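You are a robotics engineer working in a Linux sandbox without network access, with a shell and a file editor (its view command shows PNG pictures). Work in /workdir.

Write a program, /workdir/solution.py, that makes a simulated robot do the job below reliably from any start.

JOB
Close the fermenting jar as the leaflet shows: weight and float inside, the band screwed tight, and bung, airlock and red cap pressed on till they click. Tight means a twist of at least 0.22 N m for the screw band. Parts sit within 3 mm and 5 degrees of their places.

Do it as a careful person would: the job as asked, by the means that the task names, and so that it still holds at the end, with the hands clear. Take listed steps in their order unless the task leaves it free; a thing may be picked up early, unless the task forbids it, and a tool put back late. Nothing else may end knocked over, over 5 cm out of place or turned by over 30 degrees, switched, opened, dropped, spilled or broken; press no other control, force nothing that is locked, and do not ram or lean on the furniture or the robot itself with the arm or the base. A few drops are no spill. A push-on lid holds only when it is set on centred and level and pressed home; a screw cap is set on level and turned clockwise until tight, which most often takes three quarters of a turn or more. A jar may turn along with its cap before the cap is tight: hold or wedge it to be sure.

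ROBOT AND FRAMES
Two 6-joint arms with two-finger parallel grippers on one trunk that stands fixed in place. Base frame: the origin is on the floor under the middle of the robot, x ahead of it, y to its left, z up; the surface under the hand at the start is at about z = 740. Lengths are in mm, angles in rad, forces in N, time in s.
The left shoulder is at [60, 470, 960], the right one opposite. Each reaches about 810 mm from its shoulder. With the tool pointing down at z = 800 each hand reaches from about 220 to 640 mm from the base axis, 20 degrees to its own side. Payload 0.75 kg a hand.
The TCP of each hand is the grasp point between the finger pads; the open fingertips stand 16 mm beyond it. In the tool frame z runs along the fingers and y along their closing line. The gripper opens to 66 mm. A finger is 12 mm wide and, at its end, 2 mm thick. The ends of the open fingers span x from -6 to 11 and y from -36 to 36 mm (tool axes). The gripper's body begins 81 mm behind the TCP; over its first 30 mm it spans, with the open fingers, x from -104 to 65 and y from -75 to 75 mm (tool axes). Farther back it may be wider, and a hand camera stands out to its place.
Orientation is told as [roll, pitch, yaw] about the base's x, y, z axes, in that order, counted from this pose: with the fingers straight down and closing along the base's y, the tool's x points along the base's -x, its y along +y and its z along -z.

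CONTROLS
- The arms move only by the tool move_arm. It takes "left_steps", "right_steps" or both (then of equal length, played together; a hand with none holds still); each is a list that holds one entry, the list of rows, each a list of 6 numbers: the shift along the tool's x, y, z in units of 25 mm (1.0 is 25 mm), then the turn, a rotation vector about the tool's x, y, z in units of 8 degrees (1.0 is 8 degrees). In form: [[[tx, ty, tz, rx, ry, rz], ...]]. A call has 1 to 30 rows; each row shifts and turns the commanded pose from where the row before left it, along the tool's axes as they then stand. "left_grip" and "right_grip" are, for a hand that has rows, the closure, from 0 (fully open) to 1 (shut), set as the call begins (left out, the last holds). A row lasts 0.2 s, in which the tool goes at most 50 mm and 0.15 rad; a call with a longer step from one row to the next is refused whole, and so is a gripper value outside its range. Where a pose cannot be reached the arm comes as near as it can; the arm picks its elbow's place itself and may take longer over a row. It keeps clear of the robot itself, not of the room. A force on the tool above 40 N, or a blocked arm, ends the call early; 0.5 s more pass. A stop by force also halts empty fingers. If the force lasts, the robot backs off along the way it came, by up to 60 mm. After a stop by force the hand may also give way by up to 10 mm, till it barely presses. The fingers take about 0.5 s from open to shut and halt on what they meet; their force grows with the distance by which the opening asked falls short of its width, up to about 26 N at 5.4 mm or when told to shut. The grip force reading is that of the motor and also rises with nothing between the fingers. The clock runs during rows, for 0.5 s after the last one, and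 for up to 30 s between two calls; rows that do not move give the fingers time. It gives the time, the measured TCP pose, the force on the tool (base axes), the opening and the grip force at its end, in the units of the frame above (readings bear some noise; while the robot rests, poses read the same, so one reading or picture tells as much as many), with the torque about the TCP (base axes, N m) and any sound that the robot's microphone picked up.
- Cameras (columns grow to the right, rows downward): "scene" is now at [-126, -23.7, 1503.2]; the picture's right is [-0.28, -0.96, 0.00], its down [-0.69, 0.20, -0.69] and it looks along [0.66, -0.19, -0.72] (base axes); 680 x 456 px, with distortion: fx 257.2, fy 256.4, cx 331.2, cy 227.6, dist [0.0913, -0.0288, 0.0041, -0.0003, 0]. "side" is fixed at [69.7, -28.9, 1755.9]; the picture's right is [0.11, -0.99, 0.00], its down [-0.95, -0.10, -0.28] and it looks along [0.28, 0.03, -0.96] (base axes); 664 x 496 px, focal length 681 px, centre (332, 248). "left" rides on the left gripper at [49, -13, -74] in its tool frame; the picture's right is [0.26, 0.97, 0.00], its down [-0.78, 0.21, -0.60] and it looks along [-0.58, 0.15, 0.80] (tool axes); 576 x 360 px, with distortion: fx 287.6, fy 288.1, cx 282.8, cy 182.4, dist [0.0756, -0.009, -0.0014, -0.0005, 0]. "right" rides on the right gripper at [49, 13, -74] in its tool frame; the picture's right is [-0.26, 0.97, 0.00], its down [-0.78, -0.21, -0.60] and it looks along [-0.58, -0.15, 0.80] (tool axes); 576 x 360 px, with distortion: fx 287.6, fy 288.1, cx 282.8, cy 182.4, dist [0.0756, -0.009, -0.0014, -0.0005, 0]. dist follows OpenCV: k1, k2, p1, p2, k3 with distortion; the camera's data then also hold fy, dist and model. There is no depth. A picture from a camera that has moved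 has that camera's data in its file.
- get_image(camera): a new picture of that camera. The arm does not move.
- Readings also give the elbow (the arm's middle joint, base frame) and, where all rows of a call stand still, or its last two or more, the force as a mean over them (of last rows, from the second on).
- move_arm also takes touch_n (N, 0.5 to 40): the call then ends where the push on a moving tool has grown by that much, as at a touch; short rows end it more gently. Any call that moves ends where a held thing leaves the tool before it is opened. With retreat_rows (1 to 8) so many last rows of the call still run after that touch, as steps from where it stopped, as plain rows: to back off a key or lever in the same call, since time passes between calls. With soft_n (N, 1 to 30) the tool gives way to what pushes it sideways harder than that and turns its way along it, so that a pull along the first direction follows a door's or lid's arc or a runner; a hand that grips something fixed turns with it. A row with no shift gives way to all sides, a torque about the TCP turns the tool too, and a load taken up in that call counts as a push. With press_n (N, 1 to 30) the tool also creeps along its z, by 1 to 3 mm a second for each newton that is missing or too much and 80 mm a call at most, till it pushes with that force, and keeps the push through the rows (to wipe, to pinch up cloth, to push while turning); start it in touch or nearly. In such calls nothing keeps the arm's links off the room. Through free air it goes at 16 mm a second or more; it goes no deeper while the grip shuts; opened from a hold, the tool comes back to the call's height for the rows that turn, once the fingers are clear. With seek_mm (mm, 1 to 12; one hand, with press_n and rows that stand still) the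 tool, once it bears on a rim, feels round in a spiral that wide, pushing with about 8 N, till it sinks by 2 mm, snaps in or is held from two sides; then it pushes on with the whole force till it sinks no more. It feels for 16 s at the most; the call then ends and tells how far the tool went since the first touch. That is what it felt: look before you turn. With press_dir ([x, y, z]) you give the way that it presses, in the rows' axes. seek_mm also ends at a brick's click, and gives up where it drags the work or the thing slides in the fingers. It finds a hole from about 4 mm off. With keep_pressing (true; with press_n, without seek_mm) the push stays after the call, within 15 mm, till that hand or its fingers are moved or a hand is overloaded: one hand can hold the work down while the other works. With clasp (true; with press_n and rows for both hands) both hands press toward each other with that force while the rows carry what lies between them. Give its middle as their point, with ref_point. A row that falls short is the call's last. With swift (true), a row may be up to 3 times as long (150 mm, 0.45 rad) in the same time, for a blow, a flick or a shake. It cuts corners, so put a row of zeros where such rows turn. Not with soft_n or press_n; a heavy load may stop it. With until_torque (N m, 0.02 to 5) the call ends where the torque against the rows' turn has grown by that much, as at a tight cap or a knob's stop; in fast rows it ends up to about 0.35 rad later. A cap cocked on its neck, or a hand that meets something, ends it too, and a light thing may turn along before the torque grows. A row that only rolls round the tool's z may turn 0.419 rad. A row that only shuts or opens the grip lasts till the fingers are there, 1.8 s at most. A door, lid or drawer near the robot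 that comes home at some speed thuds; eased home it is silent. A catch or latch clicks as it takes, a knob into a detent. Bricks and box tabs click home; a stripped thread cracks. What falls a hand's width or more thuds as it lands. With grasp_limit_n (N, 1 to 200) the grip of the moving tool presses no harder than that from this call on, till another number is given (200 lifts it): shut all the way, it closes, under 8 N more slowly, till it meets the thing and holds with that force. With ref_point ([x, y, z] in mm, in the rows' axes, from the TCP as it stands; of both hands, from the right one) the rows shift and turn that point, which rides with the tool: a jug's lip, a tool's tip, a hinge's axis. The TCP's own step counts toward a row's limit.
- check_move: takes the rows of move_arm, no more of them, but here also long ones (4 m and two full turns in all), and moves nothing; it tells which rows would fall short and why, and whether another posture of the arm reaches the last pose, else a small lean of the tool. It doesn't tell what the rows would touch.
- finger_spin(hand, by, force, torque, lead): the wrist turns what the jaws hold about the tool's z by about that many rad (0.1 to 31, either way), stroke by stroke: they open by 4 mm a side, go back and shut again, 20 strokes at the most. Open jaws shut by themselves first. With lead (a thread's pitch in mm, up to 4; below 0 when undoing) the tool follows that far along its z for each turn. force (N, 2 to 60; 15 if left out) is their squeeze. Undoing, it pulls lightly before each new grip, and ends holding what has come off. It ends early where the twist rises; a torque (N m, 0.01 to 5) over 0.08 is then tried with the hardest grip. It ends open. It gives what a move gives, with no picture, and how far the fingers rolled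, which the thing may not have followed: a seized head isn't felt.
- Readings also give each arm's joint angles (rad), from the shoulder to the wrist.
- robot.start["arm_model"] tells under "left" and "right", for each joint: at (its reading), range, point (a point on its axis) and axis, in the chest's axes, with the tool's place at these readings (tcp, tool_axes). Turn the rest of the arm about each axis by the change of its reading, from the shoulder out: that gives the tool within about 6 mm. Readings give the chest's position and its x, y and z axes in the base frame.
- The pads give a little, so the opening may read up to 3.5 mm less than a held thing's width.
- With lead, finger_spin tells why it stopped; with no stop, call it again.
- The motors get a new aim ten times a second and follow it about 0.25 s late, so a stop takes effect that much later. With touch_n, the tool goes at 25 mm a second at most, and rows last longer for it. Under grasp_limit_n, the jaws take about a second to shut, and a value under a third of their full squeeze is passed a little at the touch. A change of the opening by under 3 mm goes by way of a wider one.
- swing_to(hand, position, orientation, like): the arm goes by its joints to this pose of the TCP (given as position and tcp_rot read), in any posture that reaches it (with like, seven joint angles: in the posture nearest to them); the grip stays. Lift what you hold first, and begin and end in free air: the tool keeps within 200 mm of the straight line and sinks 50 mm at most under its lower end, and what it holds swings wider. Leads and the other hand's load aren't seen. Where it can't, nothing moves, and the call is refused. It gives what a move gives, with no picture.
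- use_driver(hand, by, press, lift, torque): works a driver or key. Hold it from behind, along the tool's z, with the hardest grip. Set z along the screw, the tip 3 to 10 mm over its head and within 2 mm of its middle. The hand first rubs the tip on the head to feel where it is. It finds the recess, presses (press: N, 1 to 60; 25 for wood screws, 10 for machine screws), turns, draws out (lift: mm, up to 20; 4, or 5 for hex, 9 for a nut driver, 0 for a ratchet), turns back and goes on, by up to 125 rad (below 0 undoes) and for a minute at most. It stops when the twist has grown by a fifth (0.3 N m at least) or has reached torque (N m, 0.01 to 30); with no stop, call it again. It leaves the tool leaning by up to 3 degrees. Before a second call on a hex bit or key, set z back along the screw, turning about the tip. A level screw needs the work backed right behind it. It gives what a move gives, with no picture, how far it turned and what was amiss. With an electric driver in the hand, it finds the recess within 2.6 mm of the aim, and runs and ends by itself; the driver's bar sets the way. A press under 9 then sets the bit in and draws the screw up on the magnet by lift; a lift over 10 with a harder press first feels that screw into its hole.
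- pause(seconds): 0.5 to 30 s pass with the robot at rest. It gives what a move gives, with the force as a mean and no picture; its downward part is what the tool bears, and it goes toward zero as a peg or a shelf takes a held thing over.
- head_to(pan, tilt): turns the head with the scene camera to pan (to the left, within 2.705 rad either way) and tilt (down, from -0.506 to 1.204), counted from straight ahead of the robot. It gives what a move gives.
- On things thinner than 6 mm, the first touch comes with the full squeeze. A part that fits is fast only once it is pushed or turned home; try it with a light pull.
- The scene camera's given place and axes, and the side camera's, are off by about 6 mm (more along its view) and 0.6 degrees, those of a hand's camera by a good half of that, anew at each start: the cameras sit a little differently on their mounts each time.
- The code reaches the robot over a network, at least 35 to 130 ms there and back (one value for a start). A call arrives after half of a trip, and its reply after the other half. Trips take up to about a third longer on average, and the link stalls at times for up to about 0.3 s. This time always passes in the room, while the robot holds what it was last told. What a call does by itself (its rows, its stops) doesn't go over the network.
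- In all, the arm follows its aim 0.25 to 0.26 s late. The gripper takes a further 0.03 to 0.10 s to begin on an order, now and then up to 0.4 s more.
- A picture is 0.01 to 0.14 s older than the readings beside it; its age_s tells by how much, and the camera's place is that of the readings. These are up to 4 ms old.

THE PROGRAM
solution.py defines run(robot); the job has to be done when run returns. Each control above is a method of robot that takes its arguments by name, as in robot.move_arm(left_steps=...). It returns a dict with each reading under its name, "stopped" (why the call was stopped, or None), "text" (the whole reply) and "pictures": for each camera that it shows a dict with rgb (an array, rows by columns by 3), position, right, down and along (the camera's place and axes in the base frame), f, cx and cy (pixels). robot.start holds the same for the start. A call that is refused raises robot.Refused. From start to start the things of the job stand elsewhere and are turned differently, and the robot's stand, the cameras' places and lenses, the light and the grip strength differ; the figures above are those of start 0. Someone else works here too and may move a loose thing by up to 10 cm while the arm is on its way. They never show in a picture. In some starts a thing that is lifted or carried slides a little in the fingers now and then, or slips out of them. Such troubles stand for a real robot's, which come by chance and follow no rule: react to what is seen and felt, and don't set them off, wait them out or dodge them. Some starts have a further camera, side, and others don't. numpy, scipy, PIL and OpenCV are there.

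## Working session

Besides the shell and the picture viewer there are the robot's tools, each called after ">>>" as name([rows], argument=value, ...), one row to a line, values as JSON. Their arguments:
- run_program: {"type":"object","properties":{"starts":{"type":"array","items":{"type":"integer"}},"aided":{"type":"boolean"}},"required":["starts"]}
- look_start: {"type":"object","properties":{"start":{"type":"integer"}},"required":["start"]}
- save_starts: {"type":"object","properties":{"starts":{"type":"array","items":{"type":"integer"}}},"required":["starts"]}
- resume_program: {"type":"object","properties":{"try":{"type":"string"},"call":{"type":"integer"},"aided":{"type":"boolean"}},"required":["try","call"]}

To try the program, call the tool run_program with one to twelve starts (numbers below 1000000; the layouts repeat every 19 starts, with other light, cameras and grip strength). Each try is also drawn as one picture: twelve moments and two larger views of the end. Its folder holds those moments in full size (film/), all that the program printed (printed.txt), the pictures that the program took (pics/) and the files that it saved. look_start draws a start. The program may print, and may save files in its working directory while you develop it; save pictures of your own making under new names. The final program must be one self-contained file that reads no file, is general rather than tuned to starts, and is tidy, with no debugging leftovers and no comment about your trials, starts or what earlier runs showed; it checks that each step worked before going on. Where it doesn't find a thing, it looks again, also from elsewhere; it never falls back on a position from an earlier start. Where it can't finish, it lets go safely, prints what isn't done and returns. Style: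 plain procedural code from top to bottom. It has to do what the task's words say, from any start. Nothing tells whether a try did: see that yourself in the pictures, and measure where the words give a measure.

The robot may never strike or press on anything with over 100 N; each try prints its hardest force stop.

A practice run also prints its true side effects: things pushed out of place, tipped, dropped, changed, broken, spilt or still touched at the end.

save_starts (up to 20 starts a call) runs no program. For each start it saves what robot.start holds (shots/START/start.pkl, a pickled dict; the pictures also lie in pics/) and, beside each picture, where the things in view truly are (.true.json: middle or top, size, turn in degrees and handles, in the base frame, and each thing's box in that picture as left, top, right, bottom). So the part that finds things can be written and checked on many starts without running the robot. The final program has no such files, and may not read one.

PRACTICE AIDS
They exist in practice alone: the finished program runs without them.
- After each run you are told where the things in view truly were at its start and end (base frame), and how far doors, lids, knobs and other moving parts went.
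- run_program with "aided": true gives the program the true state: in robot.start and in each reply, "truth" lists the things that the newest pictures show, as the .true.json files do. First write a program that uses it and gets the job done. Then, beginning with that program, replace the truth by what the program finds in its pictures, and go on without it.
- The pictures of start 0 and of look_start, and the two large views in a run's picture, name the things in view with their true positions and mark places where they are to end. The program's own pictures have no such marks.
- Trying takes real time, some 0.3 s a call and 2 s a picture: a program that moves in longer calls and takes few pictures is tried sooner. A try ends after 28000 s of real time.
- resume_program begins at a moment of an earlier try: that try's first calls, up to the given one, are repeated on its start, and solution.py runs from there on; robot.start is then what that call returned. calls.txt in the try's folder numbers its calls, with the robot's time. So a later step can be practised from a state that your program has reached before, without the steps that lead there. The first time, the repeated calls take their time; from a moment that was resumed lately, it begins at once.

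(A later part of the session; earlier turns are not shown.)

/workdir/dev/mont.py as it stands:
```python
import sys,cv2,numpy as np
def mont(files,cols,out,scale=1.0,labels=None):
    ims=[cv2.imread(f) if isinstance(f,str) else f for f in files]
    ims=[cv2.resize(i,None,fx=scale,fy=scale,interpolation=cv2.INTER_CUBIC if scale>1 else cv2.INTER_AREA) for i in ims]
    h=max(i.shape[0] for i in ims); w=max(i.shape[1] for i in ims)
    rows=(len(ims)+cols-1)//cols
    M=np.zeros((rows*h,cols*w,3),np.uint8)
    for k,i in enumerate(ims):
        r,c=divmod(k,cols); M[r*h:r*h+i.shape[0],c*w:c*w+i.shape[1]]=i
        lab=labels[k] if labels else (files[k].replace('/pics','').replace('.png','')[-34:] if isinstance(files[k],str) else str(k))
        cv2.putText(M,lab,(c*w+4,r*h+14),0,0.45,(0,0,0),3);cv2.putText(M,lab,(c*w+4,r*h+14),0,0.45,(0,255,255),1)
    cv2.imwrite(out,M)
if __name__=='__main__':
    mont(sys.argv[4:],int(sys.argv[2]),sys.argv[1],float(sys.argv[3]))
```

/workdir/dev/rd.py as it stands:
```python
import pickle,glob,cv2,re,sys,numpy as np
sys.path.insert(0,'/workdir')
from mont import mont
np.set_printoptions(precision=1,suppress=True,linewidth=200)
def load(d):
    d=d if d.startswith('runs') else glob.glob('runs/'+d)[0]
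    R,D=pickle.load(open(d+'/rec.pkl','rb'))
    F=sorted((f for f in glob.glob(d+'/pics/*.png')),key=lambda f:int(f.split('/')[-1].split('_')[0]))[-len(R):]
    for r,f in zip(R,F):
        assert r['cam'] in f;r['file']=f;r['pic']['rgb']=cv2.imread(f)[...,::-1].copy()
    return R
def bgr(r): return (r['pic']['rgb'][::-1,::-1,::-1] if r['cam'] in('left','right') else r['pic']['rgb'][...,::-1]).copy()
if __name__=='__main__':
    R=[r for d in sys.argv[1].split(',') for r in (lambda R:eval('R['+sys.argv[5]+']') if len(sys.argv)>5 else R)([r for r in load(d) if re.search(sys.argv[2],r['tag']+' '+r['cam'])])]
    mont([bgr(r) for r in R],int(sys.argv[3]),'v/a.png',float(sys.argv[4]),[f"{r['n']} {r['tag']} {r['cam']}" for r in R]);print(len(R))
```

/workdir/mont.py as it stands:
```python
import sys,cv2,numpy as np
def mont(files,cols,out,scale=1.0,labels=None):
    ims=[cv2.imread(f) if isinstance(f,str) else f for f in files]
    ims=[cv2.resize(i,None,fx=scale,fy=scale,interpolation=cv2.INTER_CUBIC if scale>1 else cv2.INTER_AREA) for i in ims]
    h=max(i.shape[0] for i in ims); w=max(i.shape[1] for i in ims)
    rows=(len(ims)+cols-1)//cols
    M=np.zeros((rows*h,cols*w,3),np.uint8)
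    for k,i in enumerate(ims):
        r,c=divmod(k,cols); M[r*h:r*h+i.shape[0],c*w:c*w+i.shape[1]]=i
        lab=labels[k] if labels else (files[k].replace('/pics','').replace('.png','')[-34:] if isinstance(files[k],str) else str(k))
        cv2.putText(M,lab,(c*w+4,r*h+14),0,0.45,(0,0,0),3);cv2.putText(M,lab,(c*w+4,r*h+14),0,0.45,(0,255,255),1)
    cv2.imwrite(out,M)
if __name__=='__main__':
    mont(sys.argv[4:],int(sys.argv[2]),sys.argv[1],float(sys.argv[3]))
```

```bash
cd /workdir && cat dev/vis.py; cat dev/layouts.py; python3 dev/layouts.py | head -40
```

```text
from scipy.optimize import least_squares
UP=np.array([0,0,1.])
def unit(v): return v/np.maximum(np.linalg.norm(v,axis=-1,keepdims=True),1e-9)
def turn(v): return Rot.from_rotvec(v).as_matrix()
def mkview(pic):
    R=np.array([pic['right'],pic['down'],pic['along']]).T
    u,_,v=np.linalg.svd(R)
    return dict(c=np.array(pic['position'],float),R=u@v,f=np.array([pic['f'],pic.get('fy',pic['f'])]),mid=np.array([pic['cx'],pic['cy']]),dist=np.array(pic.get('dist',np.zeros(5))),rgb=pic['rgb'],img=cv2.GaussianBlur(pic['rgb'].astype(np.float32),(0,0),0.7))
def pixel(v,C):
    k1,k2,p1,p2,k3=v['dist']
    z=np.maximum(C[...,2],1e-3);x=np.clip(C[...,0]/z,-1.7,1.7);y=np.clip(C[...,1]/z,-1.2,1.2);r=x*x+y*y
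    g=1+r*(k1+r*(k2+r*k3))
    return np.stack([x*g+2*p1*x*y+p2*(r+2*x*x),y*g+p1*(r+2*y*y)+2*p2*x*y],-1)*v['f']+v['mid']
def project(v,X): return pixel(v,(X-v['c'])@v['R'])
def ray(v,uv):
    K=np.array([[v['f'][0],0,v['mid'][0]],[0,v['f'][1],v['mid'][1]],[0,0,1]])
    uv=np.asarray(uv,float)
    n=cv2.undistortPointsIter(uv.reshape(-1,1,2),K,v['dist'],None,None,(3,30,1e-8)).reshape(uv.shape)
    return unit(np.concatenate([n,np.ones_like(n[...,:1])],-1)@v['R'].T)
def onplane(v,uv,z):
    d=ray(v,uv);return v['c']+d*((z-v['c'][2])/d[...,2:])
def sample(img,uv):
    s=uv.shape[:-1];m=uv.reshape(s[0],-1,2).astype(np.float32)
    return cv2.remap(img,m[...,0],m[...,1],cv2.INTER_LINEAR,borderMode=cv2.BORDER_REPLICATE).reshape(s+img.shape[2:])
SHAPE={
'weight':[(0,0),(23.3,0),(23.3,10),(7,10),(7,26),(0,26)],
'lid':[(8.3,0),(24.5,0),(24.5,4),(28.5,4),(28.5,7),(12.5,7),(12.5,18),(8.3,18)],
'band':[(29.5,0),(31.8,0),(31.8,18),(23,18),(23,16),(29.5,16)],
'float':[(0,0),(12,0),(12,41),(0,41)],
'cap':[(0,0),(19,0),(19,12),(0,12)],
'bung':[(4.5,0),(8,0),(8,12),(12,12),(12,24),(4.5,24)],
}
def inside(prof,r,z):
    ins=np.zeros(r.shape,bool)
    for (r0,z0),(r1,z1) in zip(prof,prof[1:]+prof[:1]):
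        if z0!=z1: ins^=((z0>z)!=(z1>z))&(r<r0+(z-z0)*(r1-r0)/(z1-z0))
    return ins
def hidden(prof,base,axis,X,c):
    t=np.arange(1.5,120,1.0)
    P=X[:,None]+unit(c-X)[:,None]*t[:,None]-base
    z=P@axis;r=np.sqrt(np.maximum((P*P).sum(-1)-z*z,0))
    return inside(prof,r+0.1,z).any(1)
def outline(prof,base,axis,c,step=2.0):
    H=(c-base)@axis;u=c-base-H*axis;D=np.linalg.norm(u);u=u/D;w=np.cross(axis,u)
    X=[];T=[];I=[]
    for i,((r0,z0),(r1,z1)) in enumerate(zip(prof,prof[1:]+prof[:1])):
        if r0>0:
            a=np.linspace(0,2*np.pi,int(np.clip(2*np.pi*round(r0)/step,12,90)),endpoint=False)[:,None]
            X.append(base+z0*axis+r0*(np.cos(a)*u+np.sin(a)*w));T.append(np.cos(a)*w-np.sin(a)*u);I+=[i]*len(a)
        if z1-z0>3 and r0>0:
            k=(r0+(r1-r0)/(z1-z0)*(H-z0))/D
            if abs(k)<0.95:
                t=np.linspace(0,1,int((z1-z0)/step)+2)[1:-1,None]
                for s in(1,-1):
                    e=k*u+s*np.sqrt(1-k*k)*w;d=(r1-r0)*e+(z1-z0)*axis
                    X.append(base+z0*axis+r0*e+t*d);T.append(unit(d)+0*t);I+=list(i+t[:,0])
    X=np.vstack(X);T=np.vstack(T);ok=~hidden(prof,base,axis,X,c)
    return X[ok],T[ok],np.array(I)[ok]
def normals(v,X,T):
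    uv=project(v,X);t=unit(project(v,X+0.1*T)-uv)
    return uv,np.stack([t[:,1],-t[:,0]],-1)
def inview(v,uv,m=4):
    h,w=v['img'].shape[:2];ok=(uv[...,0]>m)&(uv[...,0]<w-1-m)&(uv[...,1]>m)&(uv[...,1]<h-1-m)
    if 'mask' in v: ok&=sample(v['mask'],uv)<0.5
    return ok
def edges(v,uv,n,reach):
    s=np.arange(-reach-1,reach+1.01,0.5);t=np.stack([-n[:,1],n[:,0]],-1)
    P=sum(sample(v['img'],(uv+k*t)[:,None]+s[:,None]*n[:,None]) for k in(-1.5,0,1.5))/3
    g=np.linalg.norm(P[:,2:]-P[:,:-2],axis=-1);s=s[1:-1]
    pk=(g[:,1:-1]>=g[:,:-2])&(g[:,1:-1]>g[:,2:])
    sc=pk*np.sqrt(g[:,1:-1])*np.exp(-(s[1:-1]/reach)**2);k=sc.argmax(1)+1;i=np.arange(len(k))
    a,b,c=g[i,k-1],g[i,k],g[i,k+1]
    off=s[k]+0.25*np.clip((a-c)/np.minimum(a-2*b+c,-1e-6),-1,1)
    return uv+off[:,None]*n,np.where(sc.max(1)>0,np.clip((b-2.5)/12,0,1),0)
def overlay(v,X,k=3,box=None,col=(0,255,0),im=None):
    if im is None: im=cv2.resize(v['rgb'][...,::-1],None,fx=k,fy=k,interpolation=cv2.INTER_CUBIC)
    uv=project(v,X)
    for p in uv: cv2.circle(im,tuple(np.round((p+0.5)*k-0.5).astype(int).tolist()),0 if k<3 else 1,col,-1)
    if box:
        m=((uv.min(0)+uv.max(0))/2*k).astype(int);return cv2.getRectSubPix(im,(box,box),(float(m[0]),float(m[1])))
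    return im
import json,glob,numpy as np,pickle
def truth(s):
    T={}
    for f in glob.glob(f'shots/{s}/pics/*.true.json'):
        d=json.load(open(f))
        for t in (d if isinstance(d,list) else d['things']): T[t['name']]=t
    return T
if __name__=='__main__':
  for s in range(19):
    T=truth(s)
    st=pickle.load(open(f'shots/{s}/start.pkl','rb'))
    out=f'{s:2d} '
    for n in('fermenting jar','pickling weight','airlock lid','screw band','rubber bung','airlock','airlock float','airlock cap'):
        if n not in T: out+=' ??? ';continue
        c=np.array(T[n]['centre'][:2]);out+=f"{n.split()[-1][:3]} {c[0]:3.0f},{c[1]:4.0f} L{np.linalg.norm(c-[60,470]):3.0f} R{np.linalg.norm(c-[60,-470]):3.0f}|" if n in('fermenting jar','rubber bung','airlock') else f"{n.split()[-1][:1]} L{np.linalg.norm(c-[60,470]):3.0f} R{np.linalg.norm(c-[60,-470]):3.0f}|"
    b=T['airlock parts board'];l=[v for k,v in T.items() if 'leaflet' in k]
    print(out,'brd',*[int(x) for x in b['centre'][:2]],int(b['yaw']),'lf',*([*[int(x) for x in l[0]['centre'][:2]],int(l[0]['yaw'])] if l else []),'side' in st['pictures'])
 0 jar 335, 107 L455 R639|w L546 R501|l L584 R542|b L655 R472|bun 288,-264 L769 R307|air 438, 141 L501 R718|f L599 R446|c L706 R356| brd 330 -110 -90 lf 638 130 -93 True
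 1 jar 531, 176 L555 R799|w L546 R521|l L580 R571|b L654 R506|bun 448, 117 L525 R704|air 546,  42 L648 R706|f L600 R470|c L709 R392| brd 361 -95 -84 lf True
 2 jar 481,  71 L580 R686|w L602 R485|l L636 R540|b L710 R481|bun 380,-377 L905 R333|air 365, 135 L453 R678|f L657 R437|c L767 R369| brd 379 -148 -84 lf True
 3 jar 375, 161 L441 R705|w L629 R464|l L663 R520|b L737 R462|bun 542, 114 L599 R757|air 574, -27 L715 R679|f L684 R417|c L792 R352| brd 381 -177 -86 lf 732 142 -97 True
 4 jar 337,  65 L491 R602|w L738 R351|l L758 R419|b L838 R379|bun 482,-122 L727 R547|air 403, -34 L610 R555|f L796 R315|c L908 R285| brd 362 -302 -82 lf 704 10 -91 True
 5 jar 434, 244 L437 R806|w L633 R471|l L671 R525|b L742 R465|bun 291, -12 L534 R513|air 436, 142 L499 R718|f L685 R422|c L793 R353| brd 387 -179 -89 lf 667 113 -107 True
 6 jar 432,  89 L532 R671|w L647 R448|l L697 R489|b L760 R418|bun 359,-397 L917 R308|air 473, -23 L643 R609|f L694 R393|c L793 R304| brd 357 -207 -101 lf 630 90 -82 True
 7 jar 467, 195 L491 R780|w L511 R575|l L547 R626|b L620 R563|bun 533,  23 L651 R683|air 559,-243 L870 R548|f L565 R525|c L673 R448| brd 383 -41 -81 lf 680 204 -85 True
 8 jar 403, 103 L502 R668|w L557 R522|l L600 R565|b L667 R496|bun 508,-113 L735 R573|air 485,-299 L879 R458|f L607 R468|c L712 R380| brd 362 -106 -91 lf True
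 9 jar 357,  11 L547 R565|w L680 R477|l L723 R536|b L791 R481|bun 390,-235 L778 R405|air 293,-260 L766 R314|f L731 R432|c L836 R372| brd 430 -210 -90 lf 752 81 -104 True
10 jar 479, 200 L498 R790|w L544 R514|l L582 R559|b L654 R490|bun 512, -67 L702 R606|air 518,-174 L790 R545|f L597 R460|c L705 R375| brd 346 -101 -88 lf 698 256 -78 True
11 jar 396, 228 L414 R775|w L634 R431|l L657 R491|b L736 R440|bun 292,  -9 L532 R516|air 420,  -2 L594 R590|f L692 R387|c L804 R333| brd 360 -192 -80 lf 620 142 -81 True
12 jar 440,  88 L539 R675|w L604 R459|l L626 R518|b L706 R463|bun 560, -94 L754 R626|air 569, -12 L701 R685|f L662 R414|c L774 R355| brd 362 -158 -79 lf True
13 jar 395, 173 L448 R725|w L558 R528|l L613 R561|b L672 R485|bun 538, 152 L574 R784|air 564,-270 L895 R542|f L603 R470|c L701 R371| brd 356 -108 -101 lf True
14 jar 377,  96 L490 R649|w L645 R451|l L683 R503|b L755 R443|bun 551,-110 L760 R609|air 455,  47 L579 R651|f L697 R401|c L804 R330| brd 375 -199 -90 lf True
15 jar 415, 115 L502 R684|w L574 R472|l L607 R518|b L682 R451|bun 316, 175 L391 R694|air 523,-109 L741 R587|f L629 R419|c L738 R336| brd 331 -140 -88 lf 669 217 -96 True
16 jar 495,  36 L614 R667|w L539 R507|l L578 R548|b L649 R477|bun 479, -71 L684 R579|air 360,-388 L909 R311|f L592 R451|c L700 R361| brd 329 -103 -90 lf 700 206 -77 True
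17 jar 408, 171 L459 R729|w L586 R530|l L641 R567|b L700 R493|bun 439,  58 L560 R650|air 385,  45 L535 R609|f L629 R474|c L724 R378| brd 383 -124 -101 lf True
18 jar 534, 166 L563 R793|w L608 R537|l L673 R566|b L720 R488|bun 390, 125 L477 R680|air 570, -42 L723 R666|f L643 R479|c L727 R375| brd 395 -137 -110 lf True
```

View /workdir/start0/pics/000_side.png

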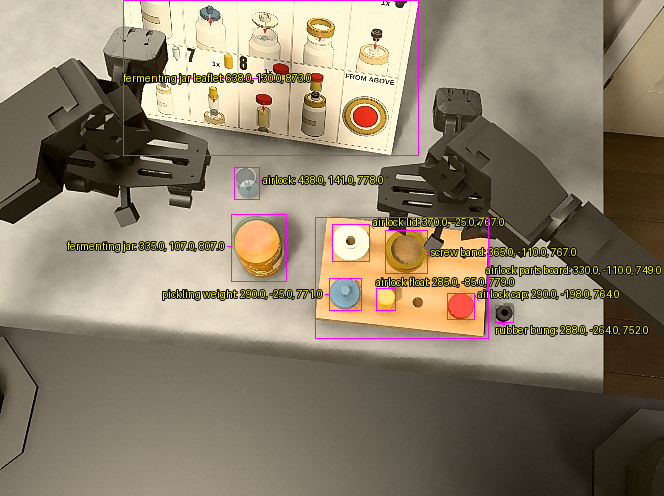

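```bash
cd /workdir && python3 dev/rd.py 035_start8 'cal|survey' 4 0.65
```

```text
20
```

View /workdir/v/a.png

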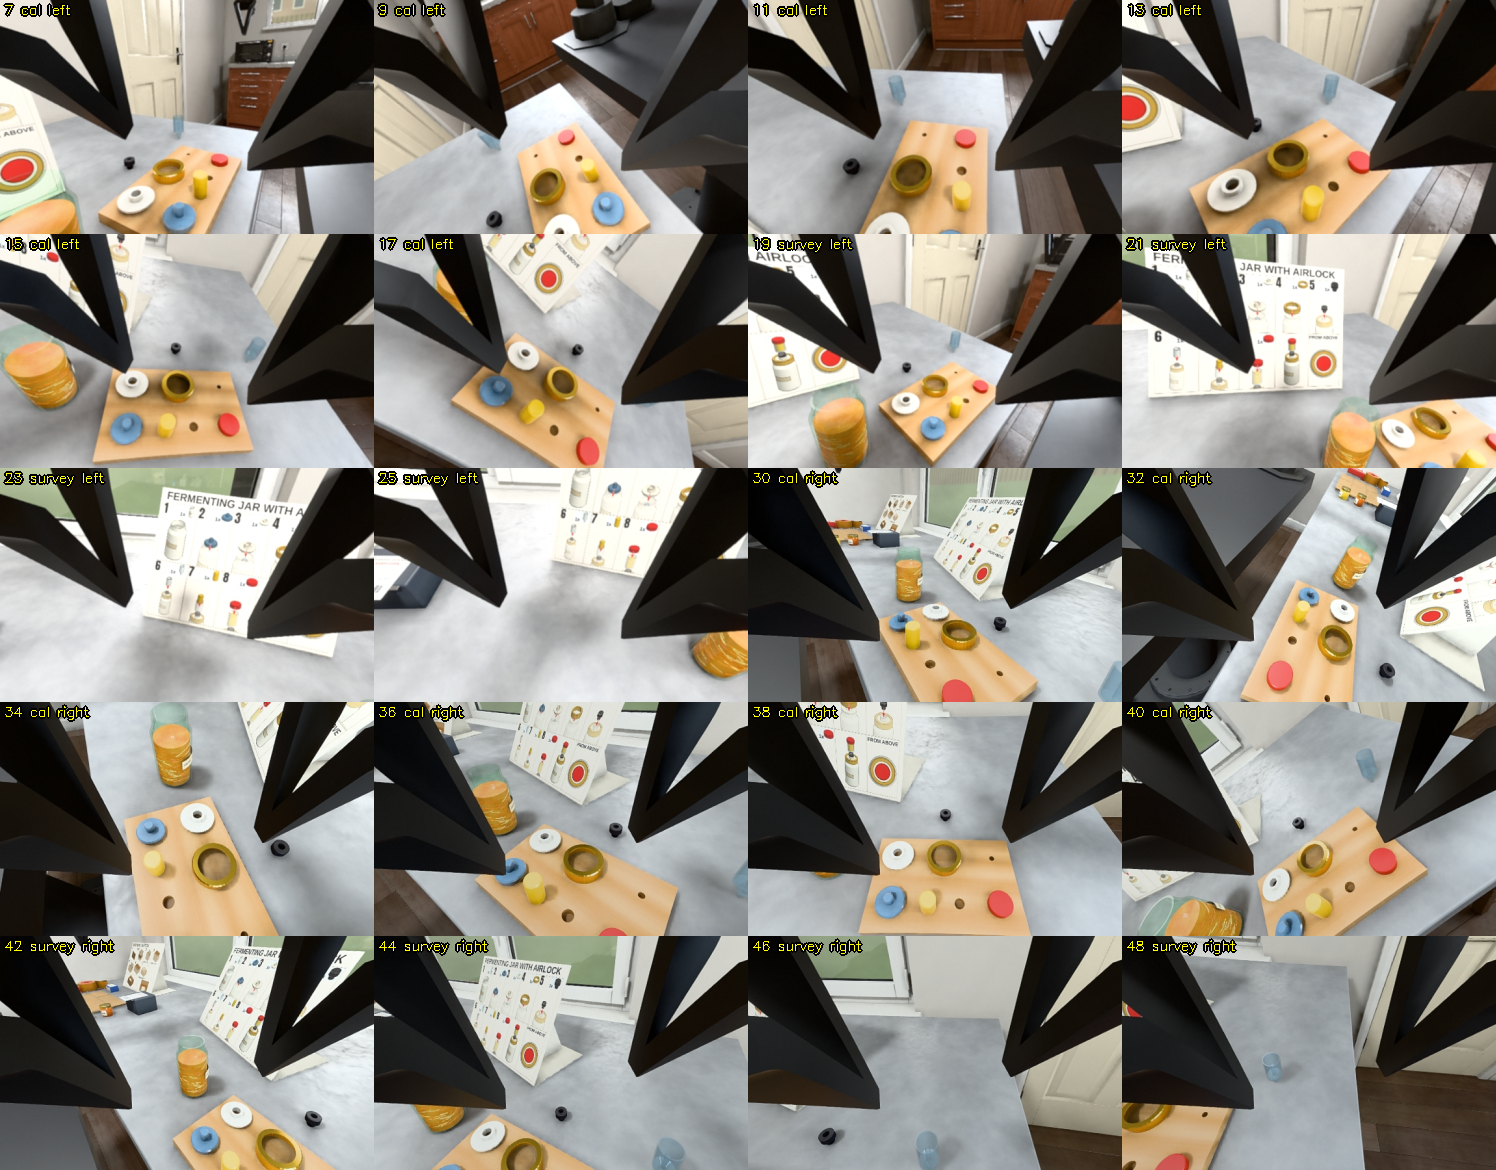

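```bash
cd /workdir && cat rv.py; cat dev/rec.py; cat mont.py; for d in 009 013 016 024 027; do python3 - <<EOF
import pickle
R=pickle.load(open('runs/${d}_start0/rec.pkl','rb'))
print('$d',len(R),[(i,r.get('tag'),r.get('cam')[0]) for i,r in enumerate(R)][:60])
EOF
done | cut -c1-1500
```

```text
import sys,pickle,re
from mont import mont
R=[r for r in pickle.load(open(f'runs/{sys.argv[1]}/rec.pkl','rb')) if re.search(sys.argv[2],r['tag']+' '+r['cam'])]
if len(sys.argv)>5: R=eval('R['+sys.argv[5]+']')
mont([r['pic']['rgb'][::-1,::-1,::-1].copy() if r['cam'] in('left','right') else r['pic']['rgb'][...,::-1].copy() for r in R],int(sys.argv[3]),'v/a.png',float(sys.argv[4]),[r['tag']+' '+r['cam'] for r in R]);print(len(R))
REC=[]
def snap(cam,tag=''):
    r=S['robot'].get_image(camera=cam);note(r)
    REC.append(dict(cam=cam,tag=tag,pic=r['pictures'][cam],last={k:v for k,v in S['last'].items() if k not in('pictures','text')},cmd=dict(S['cmd']),truth=dict(S['truth'])))
    return r['pictures'][cam]
def dump(): pickle.dump(REC,open('rec.pkl','wb'))
def park(h): go(h,[330,-430*SIDE[h],1050],lean(0.15*SIDE[h],0))
import sys,cv2,numpy as np
def mont(files,cols,out,scale=1.0,labels=None):
    ims=[cv2.imread(f) if isinstance(f,str) else f for f in files]
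    ims=[cv2.resize(i,None,fx=scale,fy=scale,interpolation=cv2.INTER_CUBIC if scale>1 else cv2.INTER_AREA) for i in ims]
    h=max(i.shape[0] for i in ims); w=max(i.shape[1] for i in ims)
    rows=(len(ims)+cols-1)//cols
    M=np.zeros((rows*h,cols*w,3),np.uint8)
    for k,i in enumerate(ims):
        r,c=divmod(k,cols); M[r*h:r*h+i.shape[0],c*w:c*w+i.shape[1]]=i
        lab=labels[k] if labels else (files[k].replace('/pics','').replace('.png','')[-34:] if isinstance(files[k],str) else str(k))
        cv2.putText(M,lab,(c*w+4,r*h+14),0,0.45,(0,0,0),3);cv2.putText(M,lab,(c*w+4,r*h+14),0,0.45,(0,255,255),1)
    cv2.imwrite(out,M)
if __name__=='__main__':
    mont(sys.argv[4:],int(sys.argv[2]),sys.argv[1],float(sys.argv[3]))
009 42 [(0, 'weight pre', 'r'), (1, '', 's'), (2, 'weight at', 'r'), (3, 'weight grip', 'r'), (4, 'weight lift', 'r'), (5, 'weight obs', 'l'), (6, 'weight own', 'r'), (7, 'weight obs', 'l'), (8, 'weight own', 'r'), (9, 'weight obs', 'l'), (10, 'weight own', 'r'), (11, 'weight in', 'l'), (12, 'weight done', 'l'), (13, 'weight done', 'r'), (14, 'lid pre', 'r'), (15, '', 's'), (16, 'lid at', 'r'), (17, 'lid grip', 'r'), (18, 'lid lift', 'r'), (19, 'lid obs', 'l'), (20, 'lid own', 'r'), (21, 'lid obs', 'l'), (22, 'lid own', 'r'), (23, 'lid obs', 'l'), (24, 'lid own', 'r'), (25, 'lid in', 'l'), (26, 'lid done', 'l'), (27, 'lid done', 'r'), (28, 'band pre', 'r'), (29, '', 's'), (30, 'band at', 'r'), (31, 'band grip', 'r'), (32, 'band lift', 'r'), (33, 'band obs', 'l'), (34, 'band own', 'r'), (35, 'band obs', 'l'), (36, 'band own', 'r'), (37, 'band obs', 'l'), (38, 'band own', 'r'), (39, 'band in', 'l'), (40, 'band done', 'l'), (41, 'band done', 'r')]
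013 21 [(0, '', 'r'), (1, 'at', 'l'), (2, 'at', 'r'), (3, 'grip', 'l'), (4, 'up', 'l'), (5, 'at', 'l'), (6, 'at', 'r'), (7, 'grip', 'l'), (8, 'up', 'l'), (9, 'at', 'l'), (10, 'at', 'r'), (11, 'grip', 'l'), (12, 'up', 'l'), (13, 'at', 'l'), (14, 'at', 'r'), (15, 'grip', 'l'), (16, 'up', 'l'), (17, 'at', 'l'), (18, 'at', 'r'), (19, 'grip', 'l'), (20, 'up', 'l')]
016 87 [(0, '', 's'), (1, '', 's'), (2, 'bung pre', 'r'), (3, '', 's'), (4, 'bung at', 'r'), (5, 'bung grip', 'r'), (6, 'bung lift', 'r'), (7, '', 'l'), (8, 'bung obs', 'l'), (9, 'bung own', 'r'), (10, 'bung obs', 'l'), (11, 'bung own', 'r'), (12, 'bung obs', 'l'), (13, 'bung own', 'r'), (14, 'bung low', 'l'), (15, 'bung low', 'l'), (16, 'bung low', 'l'), (17, 'bung low', 'l'), (18, 'bung low', 'l'), (19, 'bung low', 'l'), (20, 'bung low', 'l'), (21, 'bung low', 'l'), (22, 'bung low', 'l'), (23, 'bung low', 'l'), (24, 'bung low', 'l'), (25, 'bung in', 'l'), (26, 'bung done', 'l'), (27, 'bung done', 'r'), (28, '', 's'), (29, 'airlock pre', 'l'), (30, '', 's'), (31, 'airlock at', 'l'), (32, 'airlock grip', 'l'), (33, 'airlock lift', 'l'), (34, '', 'r'), (35, 'airlock obs', 'r'), (36, 'airlock own', 'l'), (37, 'airlock obs', 'r'), (38, 'airlock own', 'l'), (39, 'airlock obs', 'r'), (40, 'airlock own', 'l'), (41, 'airlock low', 'r'), (42, 'airlock low', 'r'), (43, 'airlock low', 'r'), (44, 'airlock low', 'r'), (45, 'airlock low', 'r'), (46, 'airlock low', 'r'), (47, 'airlock low', 'r'), (48, 'airlock low', 'r'), (49, 'airlock low', 'r'), (50, 'airlock low', 'r'), (51, 'airlock low', 'r'), (52, 'airlock low', 'r'), (53, 'airlock low', 'r'), (54, 'airlock low', 'r'), (55, 'airlock low', 'r'), (56, 'airlock in', 'r'), (57, 'airlock done', 'r'), (58, 'airlock done', 'l'), (59, '', 's')]
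024 63 [(0, '', 's'), (1, '', 's'), (2, 'float pre', 'r'), (3, '', 's'), (4, 'float at', 'r'), (5, 'float grip', 'r'), (6, 'float lift', 'r'), (7, '', 'l'), (8, 'float obs', 'l'), (9, 'float own', 'r'), (10, 'float obs', 'l'), (11, 'float own', 'r'), (12, 'float obs', 'l'), (13, 'float own', 'r'), (14, 'low', 'l'), (15, 'low', 'l'), (16, 'low', 'l'), (17, 'low', 'l'), (18, 'low', 'l'), (19, 'open', 'l'), (20, 'done', 'l'), (21, '', 's'), (22, 'cap pre', 'r'), (23, '', 's'), (24, 'cap at', 'r'), (25, 'cap grip', 'r'), (26, 'cap lift', 'r'), (27, '', 'l'), (28, 'cap obs', 'l'), (29, 'cap own', 'r'), (30, 'cap obs', 'l'), (31, 'cap own', 'r'), (32, 'cap obs', 'l'), (33, 'cap own', 'r'), (34, 'low', 'l'), (35, 'low', 'l'), (36, 'low', 'l'), (37, 'low', 'l'), (38, 'low', 'l'), (39, 'open', 'l'), (40, 'done', 'l'), (41, 'press', 'l'), (42, 'press', 'l'), (43, 'press', 'l'), (44, 'press', 'l'), (45, 'press', 'l'), (46, 'press', 'l'), (47, 'press', 'l'), (48, 'press', 'l'), (49, 'press', 'l'), (50, 'press', 'l'), (51, 'press', 'l'), (52, 'press', 'l'), (53, 'press', 'l'), (54, 'press', 'l'), (55, 'press', 'l'), (56, 'press', 'l'), (57, 'press', 'l'), (58, 'press', 'l'), (59, 'press', 'l')]
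027 55 [(0, '', 's'), (1, '', 's'), (2, 'float pre', 'r'), (3, '', 's'), (4, 'float at', 'r'), (5, 'float grip', 'r'), (6, 'float lift', 'r'), (7, '', 'l'), (8, 'float obs', 'l'), (9, 'float own', 'r'), (10, 'float obs', 'l'), (11, 'float own', 'r'), (12, 'float obs', 'l'), (13, 'float own', 'r'), (14, 'low', 'l'), (15, 'low', 'l'), (16, 'low', 'l'), (17, 'low', 'l'), (18, 'low', 'l'), (19, 'open', 'l'), (20, 'done', 'l'), (21, '', 's'), (22, 'cap pre', 'r'), (23, '', 's'), (24, 'cap at', 'r'), (25, 'cap grip', 'r'), (26, 'cap lift', 'r'), (27, '', 'l'), (28, 'cap obs', 'l'), (29, 'cap own', 'r'), (30, 'cap obs', 'l'), (31, 'cap own', 'r'), (32, 'cap obs', 'l'), (33, 'cap own', 'r'), (34, 'low', 'l'), (35, 'low', 'l'), (36, 'low', 'l'), (37, 'low', 'l'), (38, 'low', 'l'), (39, 'open', 'l'), (40, 'done', 'l'), (41, 'press', 'l'), (42, 'press', 'l'), (43, 'press', 'l'), (44, 'press', 'l'), (45, 'press', 'l'), (46, 'press', 'l'), (47, 'press', 'l'), (48, 'press', 'l'), (49, 'press', 'l'), (50, 'press', 'l'), (51, 'press', 'l'), (52, 'press', 'l'), (53, 'done', 'l'), (54, 'done', 'r')]
```

```bash
cd /workdir && python3 - <<'EOF'
import pickle
from mont import mont
L=[('009',[5,6,9,11,19,23,37,40]),('016',[12,13,26,29,39,40,57]),('027',[12,13,20,32,40])]
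I=[];N=[]
for d,ks in L:
    R=pickle.load(open(f'runs/{d}_start0/rec.pkl','rb'))
    for k in ks: I.append(R[k]['pic']['rgb'][::-1,::-1,::-1].copy());N.append(f"{d}/{k} {R[k]['tag']}")
mont(I,4,'v/a.png',0.8,N)
EOF
```

```text
(no output)
```

View /workdir/v/a.png

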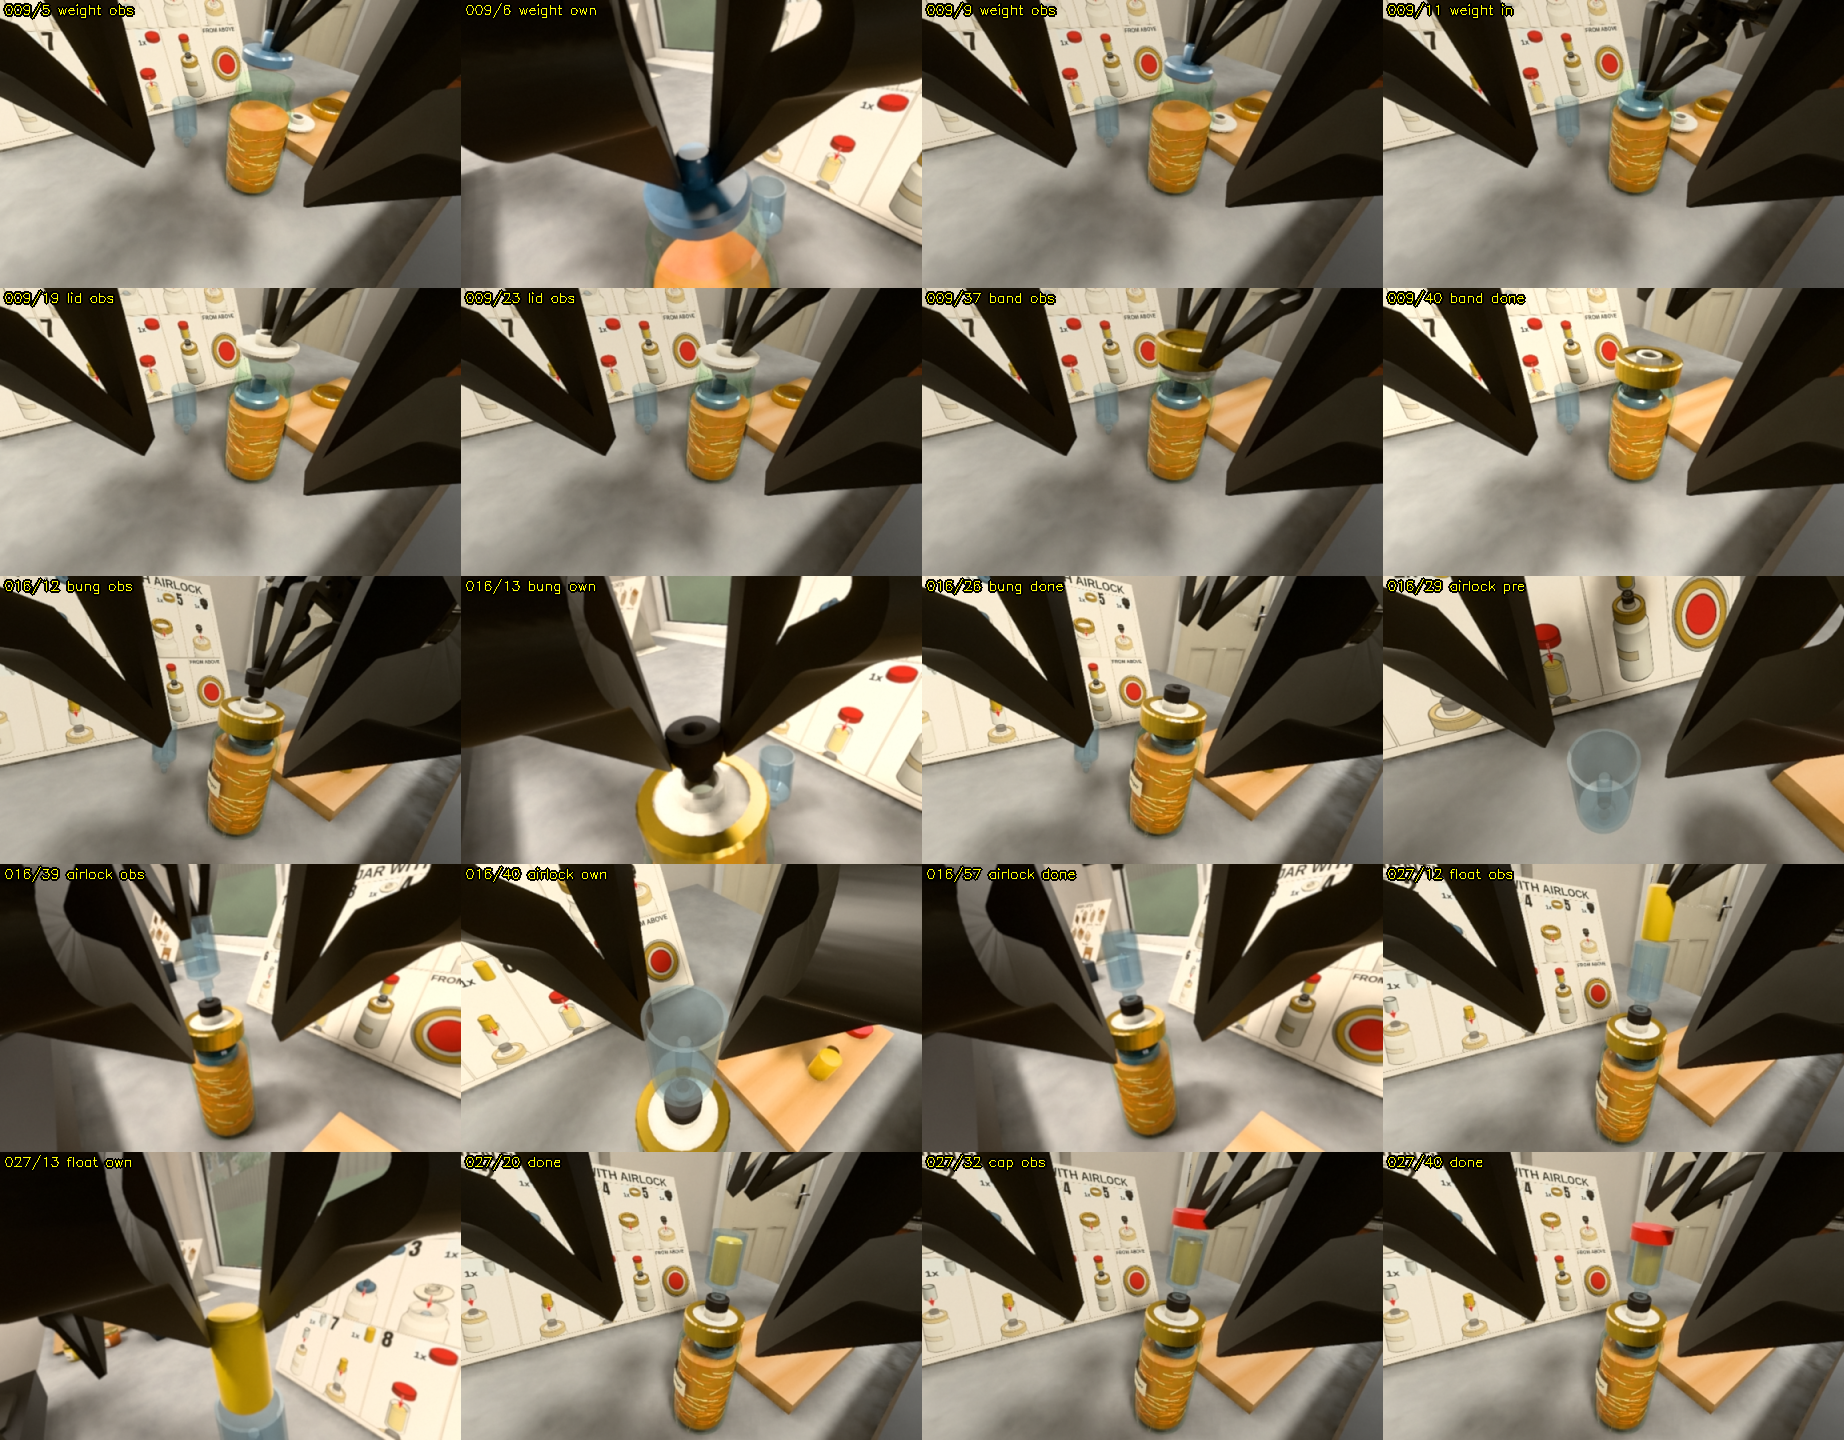

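```bash
cd /workdir && python3 - <<'EOF'
import pickle,cv2
from mont import mont
L=[('016',35,250,110,130),('016',29,280,260,160),('027',12,340,110,170),('009',5,325,140,220),('009',6,300,250,200),('009',20,300,250,220),('009',28,300,250,220),('027',29,300,250,200)]
I=[];N=[]
for d,k,x,y,s in L:
    R=pickle.load(open(f'runs/{d}_start0/rec.pkl','rb'))
    im=R[k]['pic']['rgb'][::-1,::-1,::-1].copy();I.append(cv2.resize(cv2.getRectSubPix(im,(s,s),(x,y)),(450,450),interpolation=cv2.INTER_CUBIC));N.append(f"{d}/{k} {R[k]['tag']}")
mont(I,4,'v/a.png',1,N)
EOF
```

```text
(no output)
```

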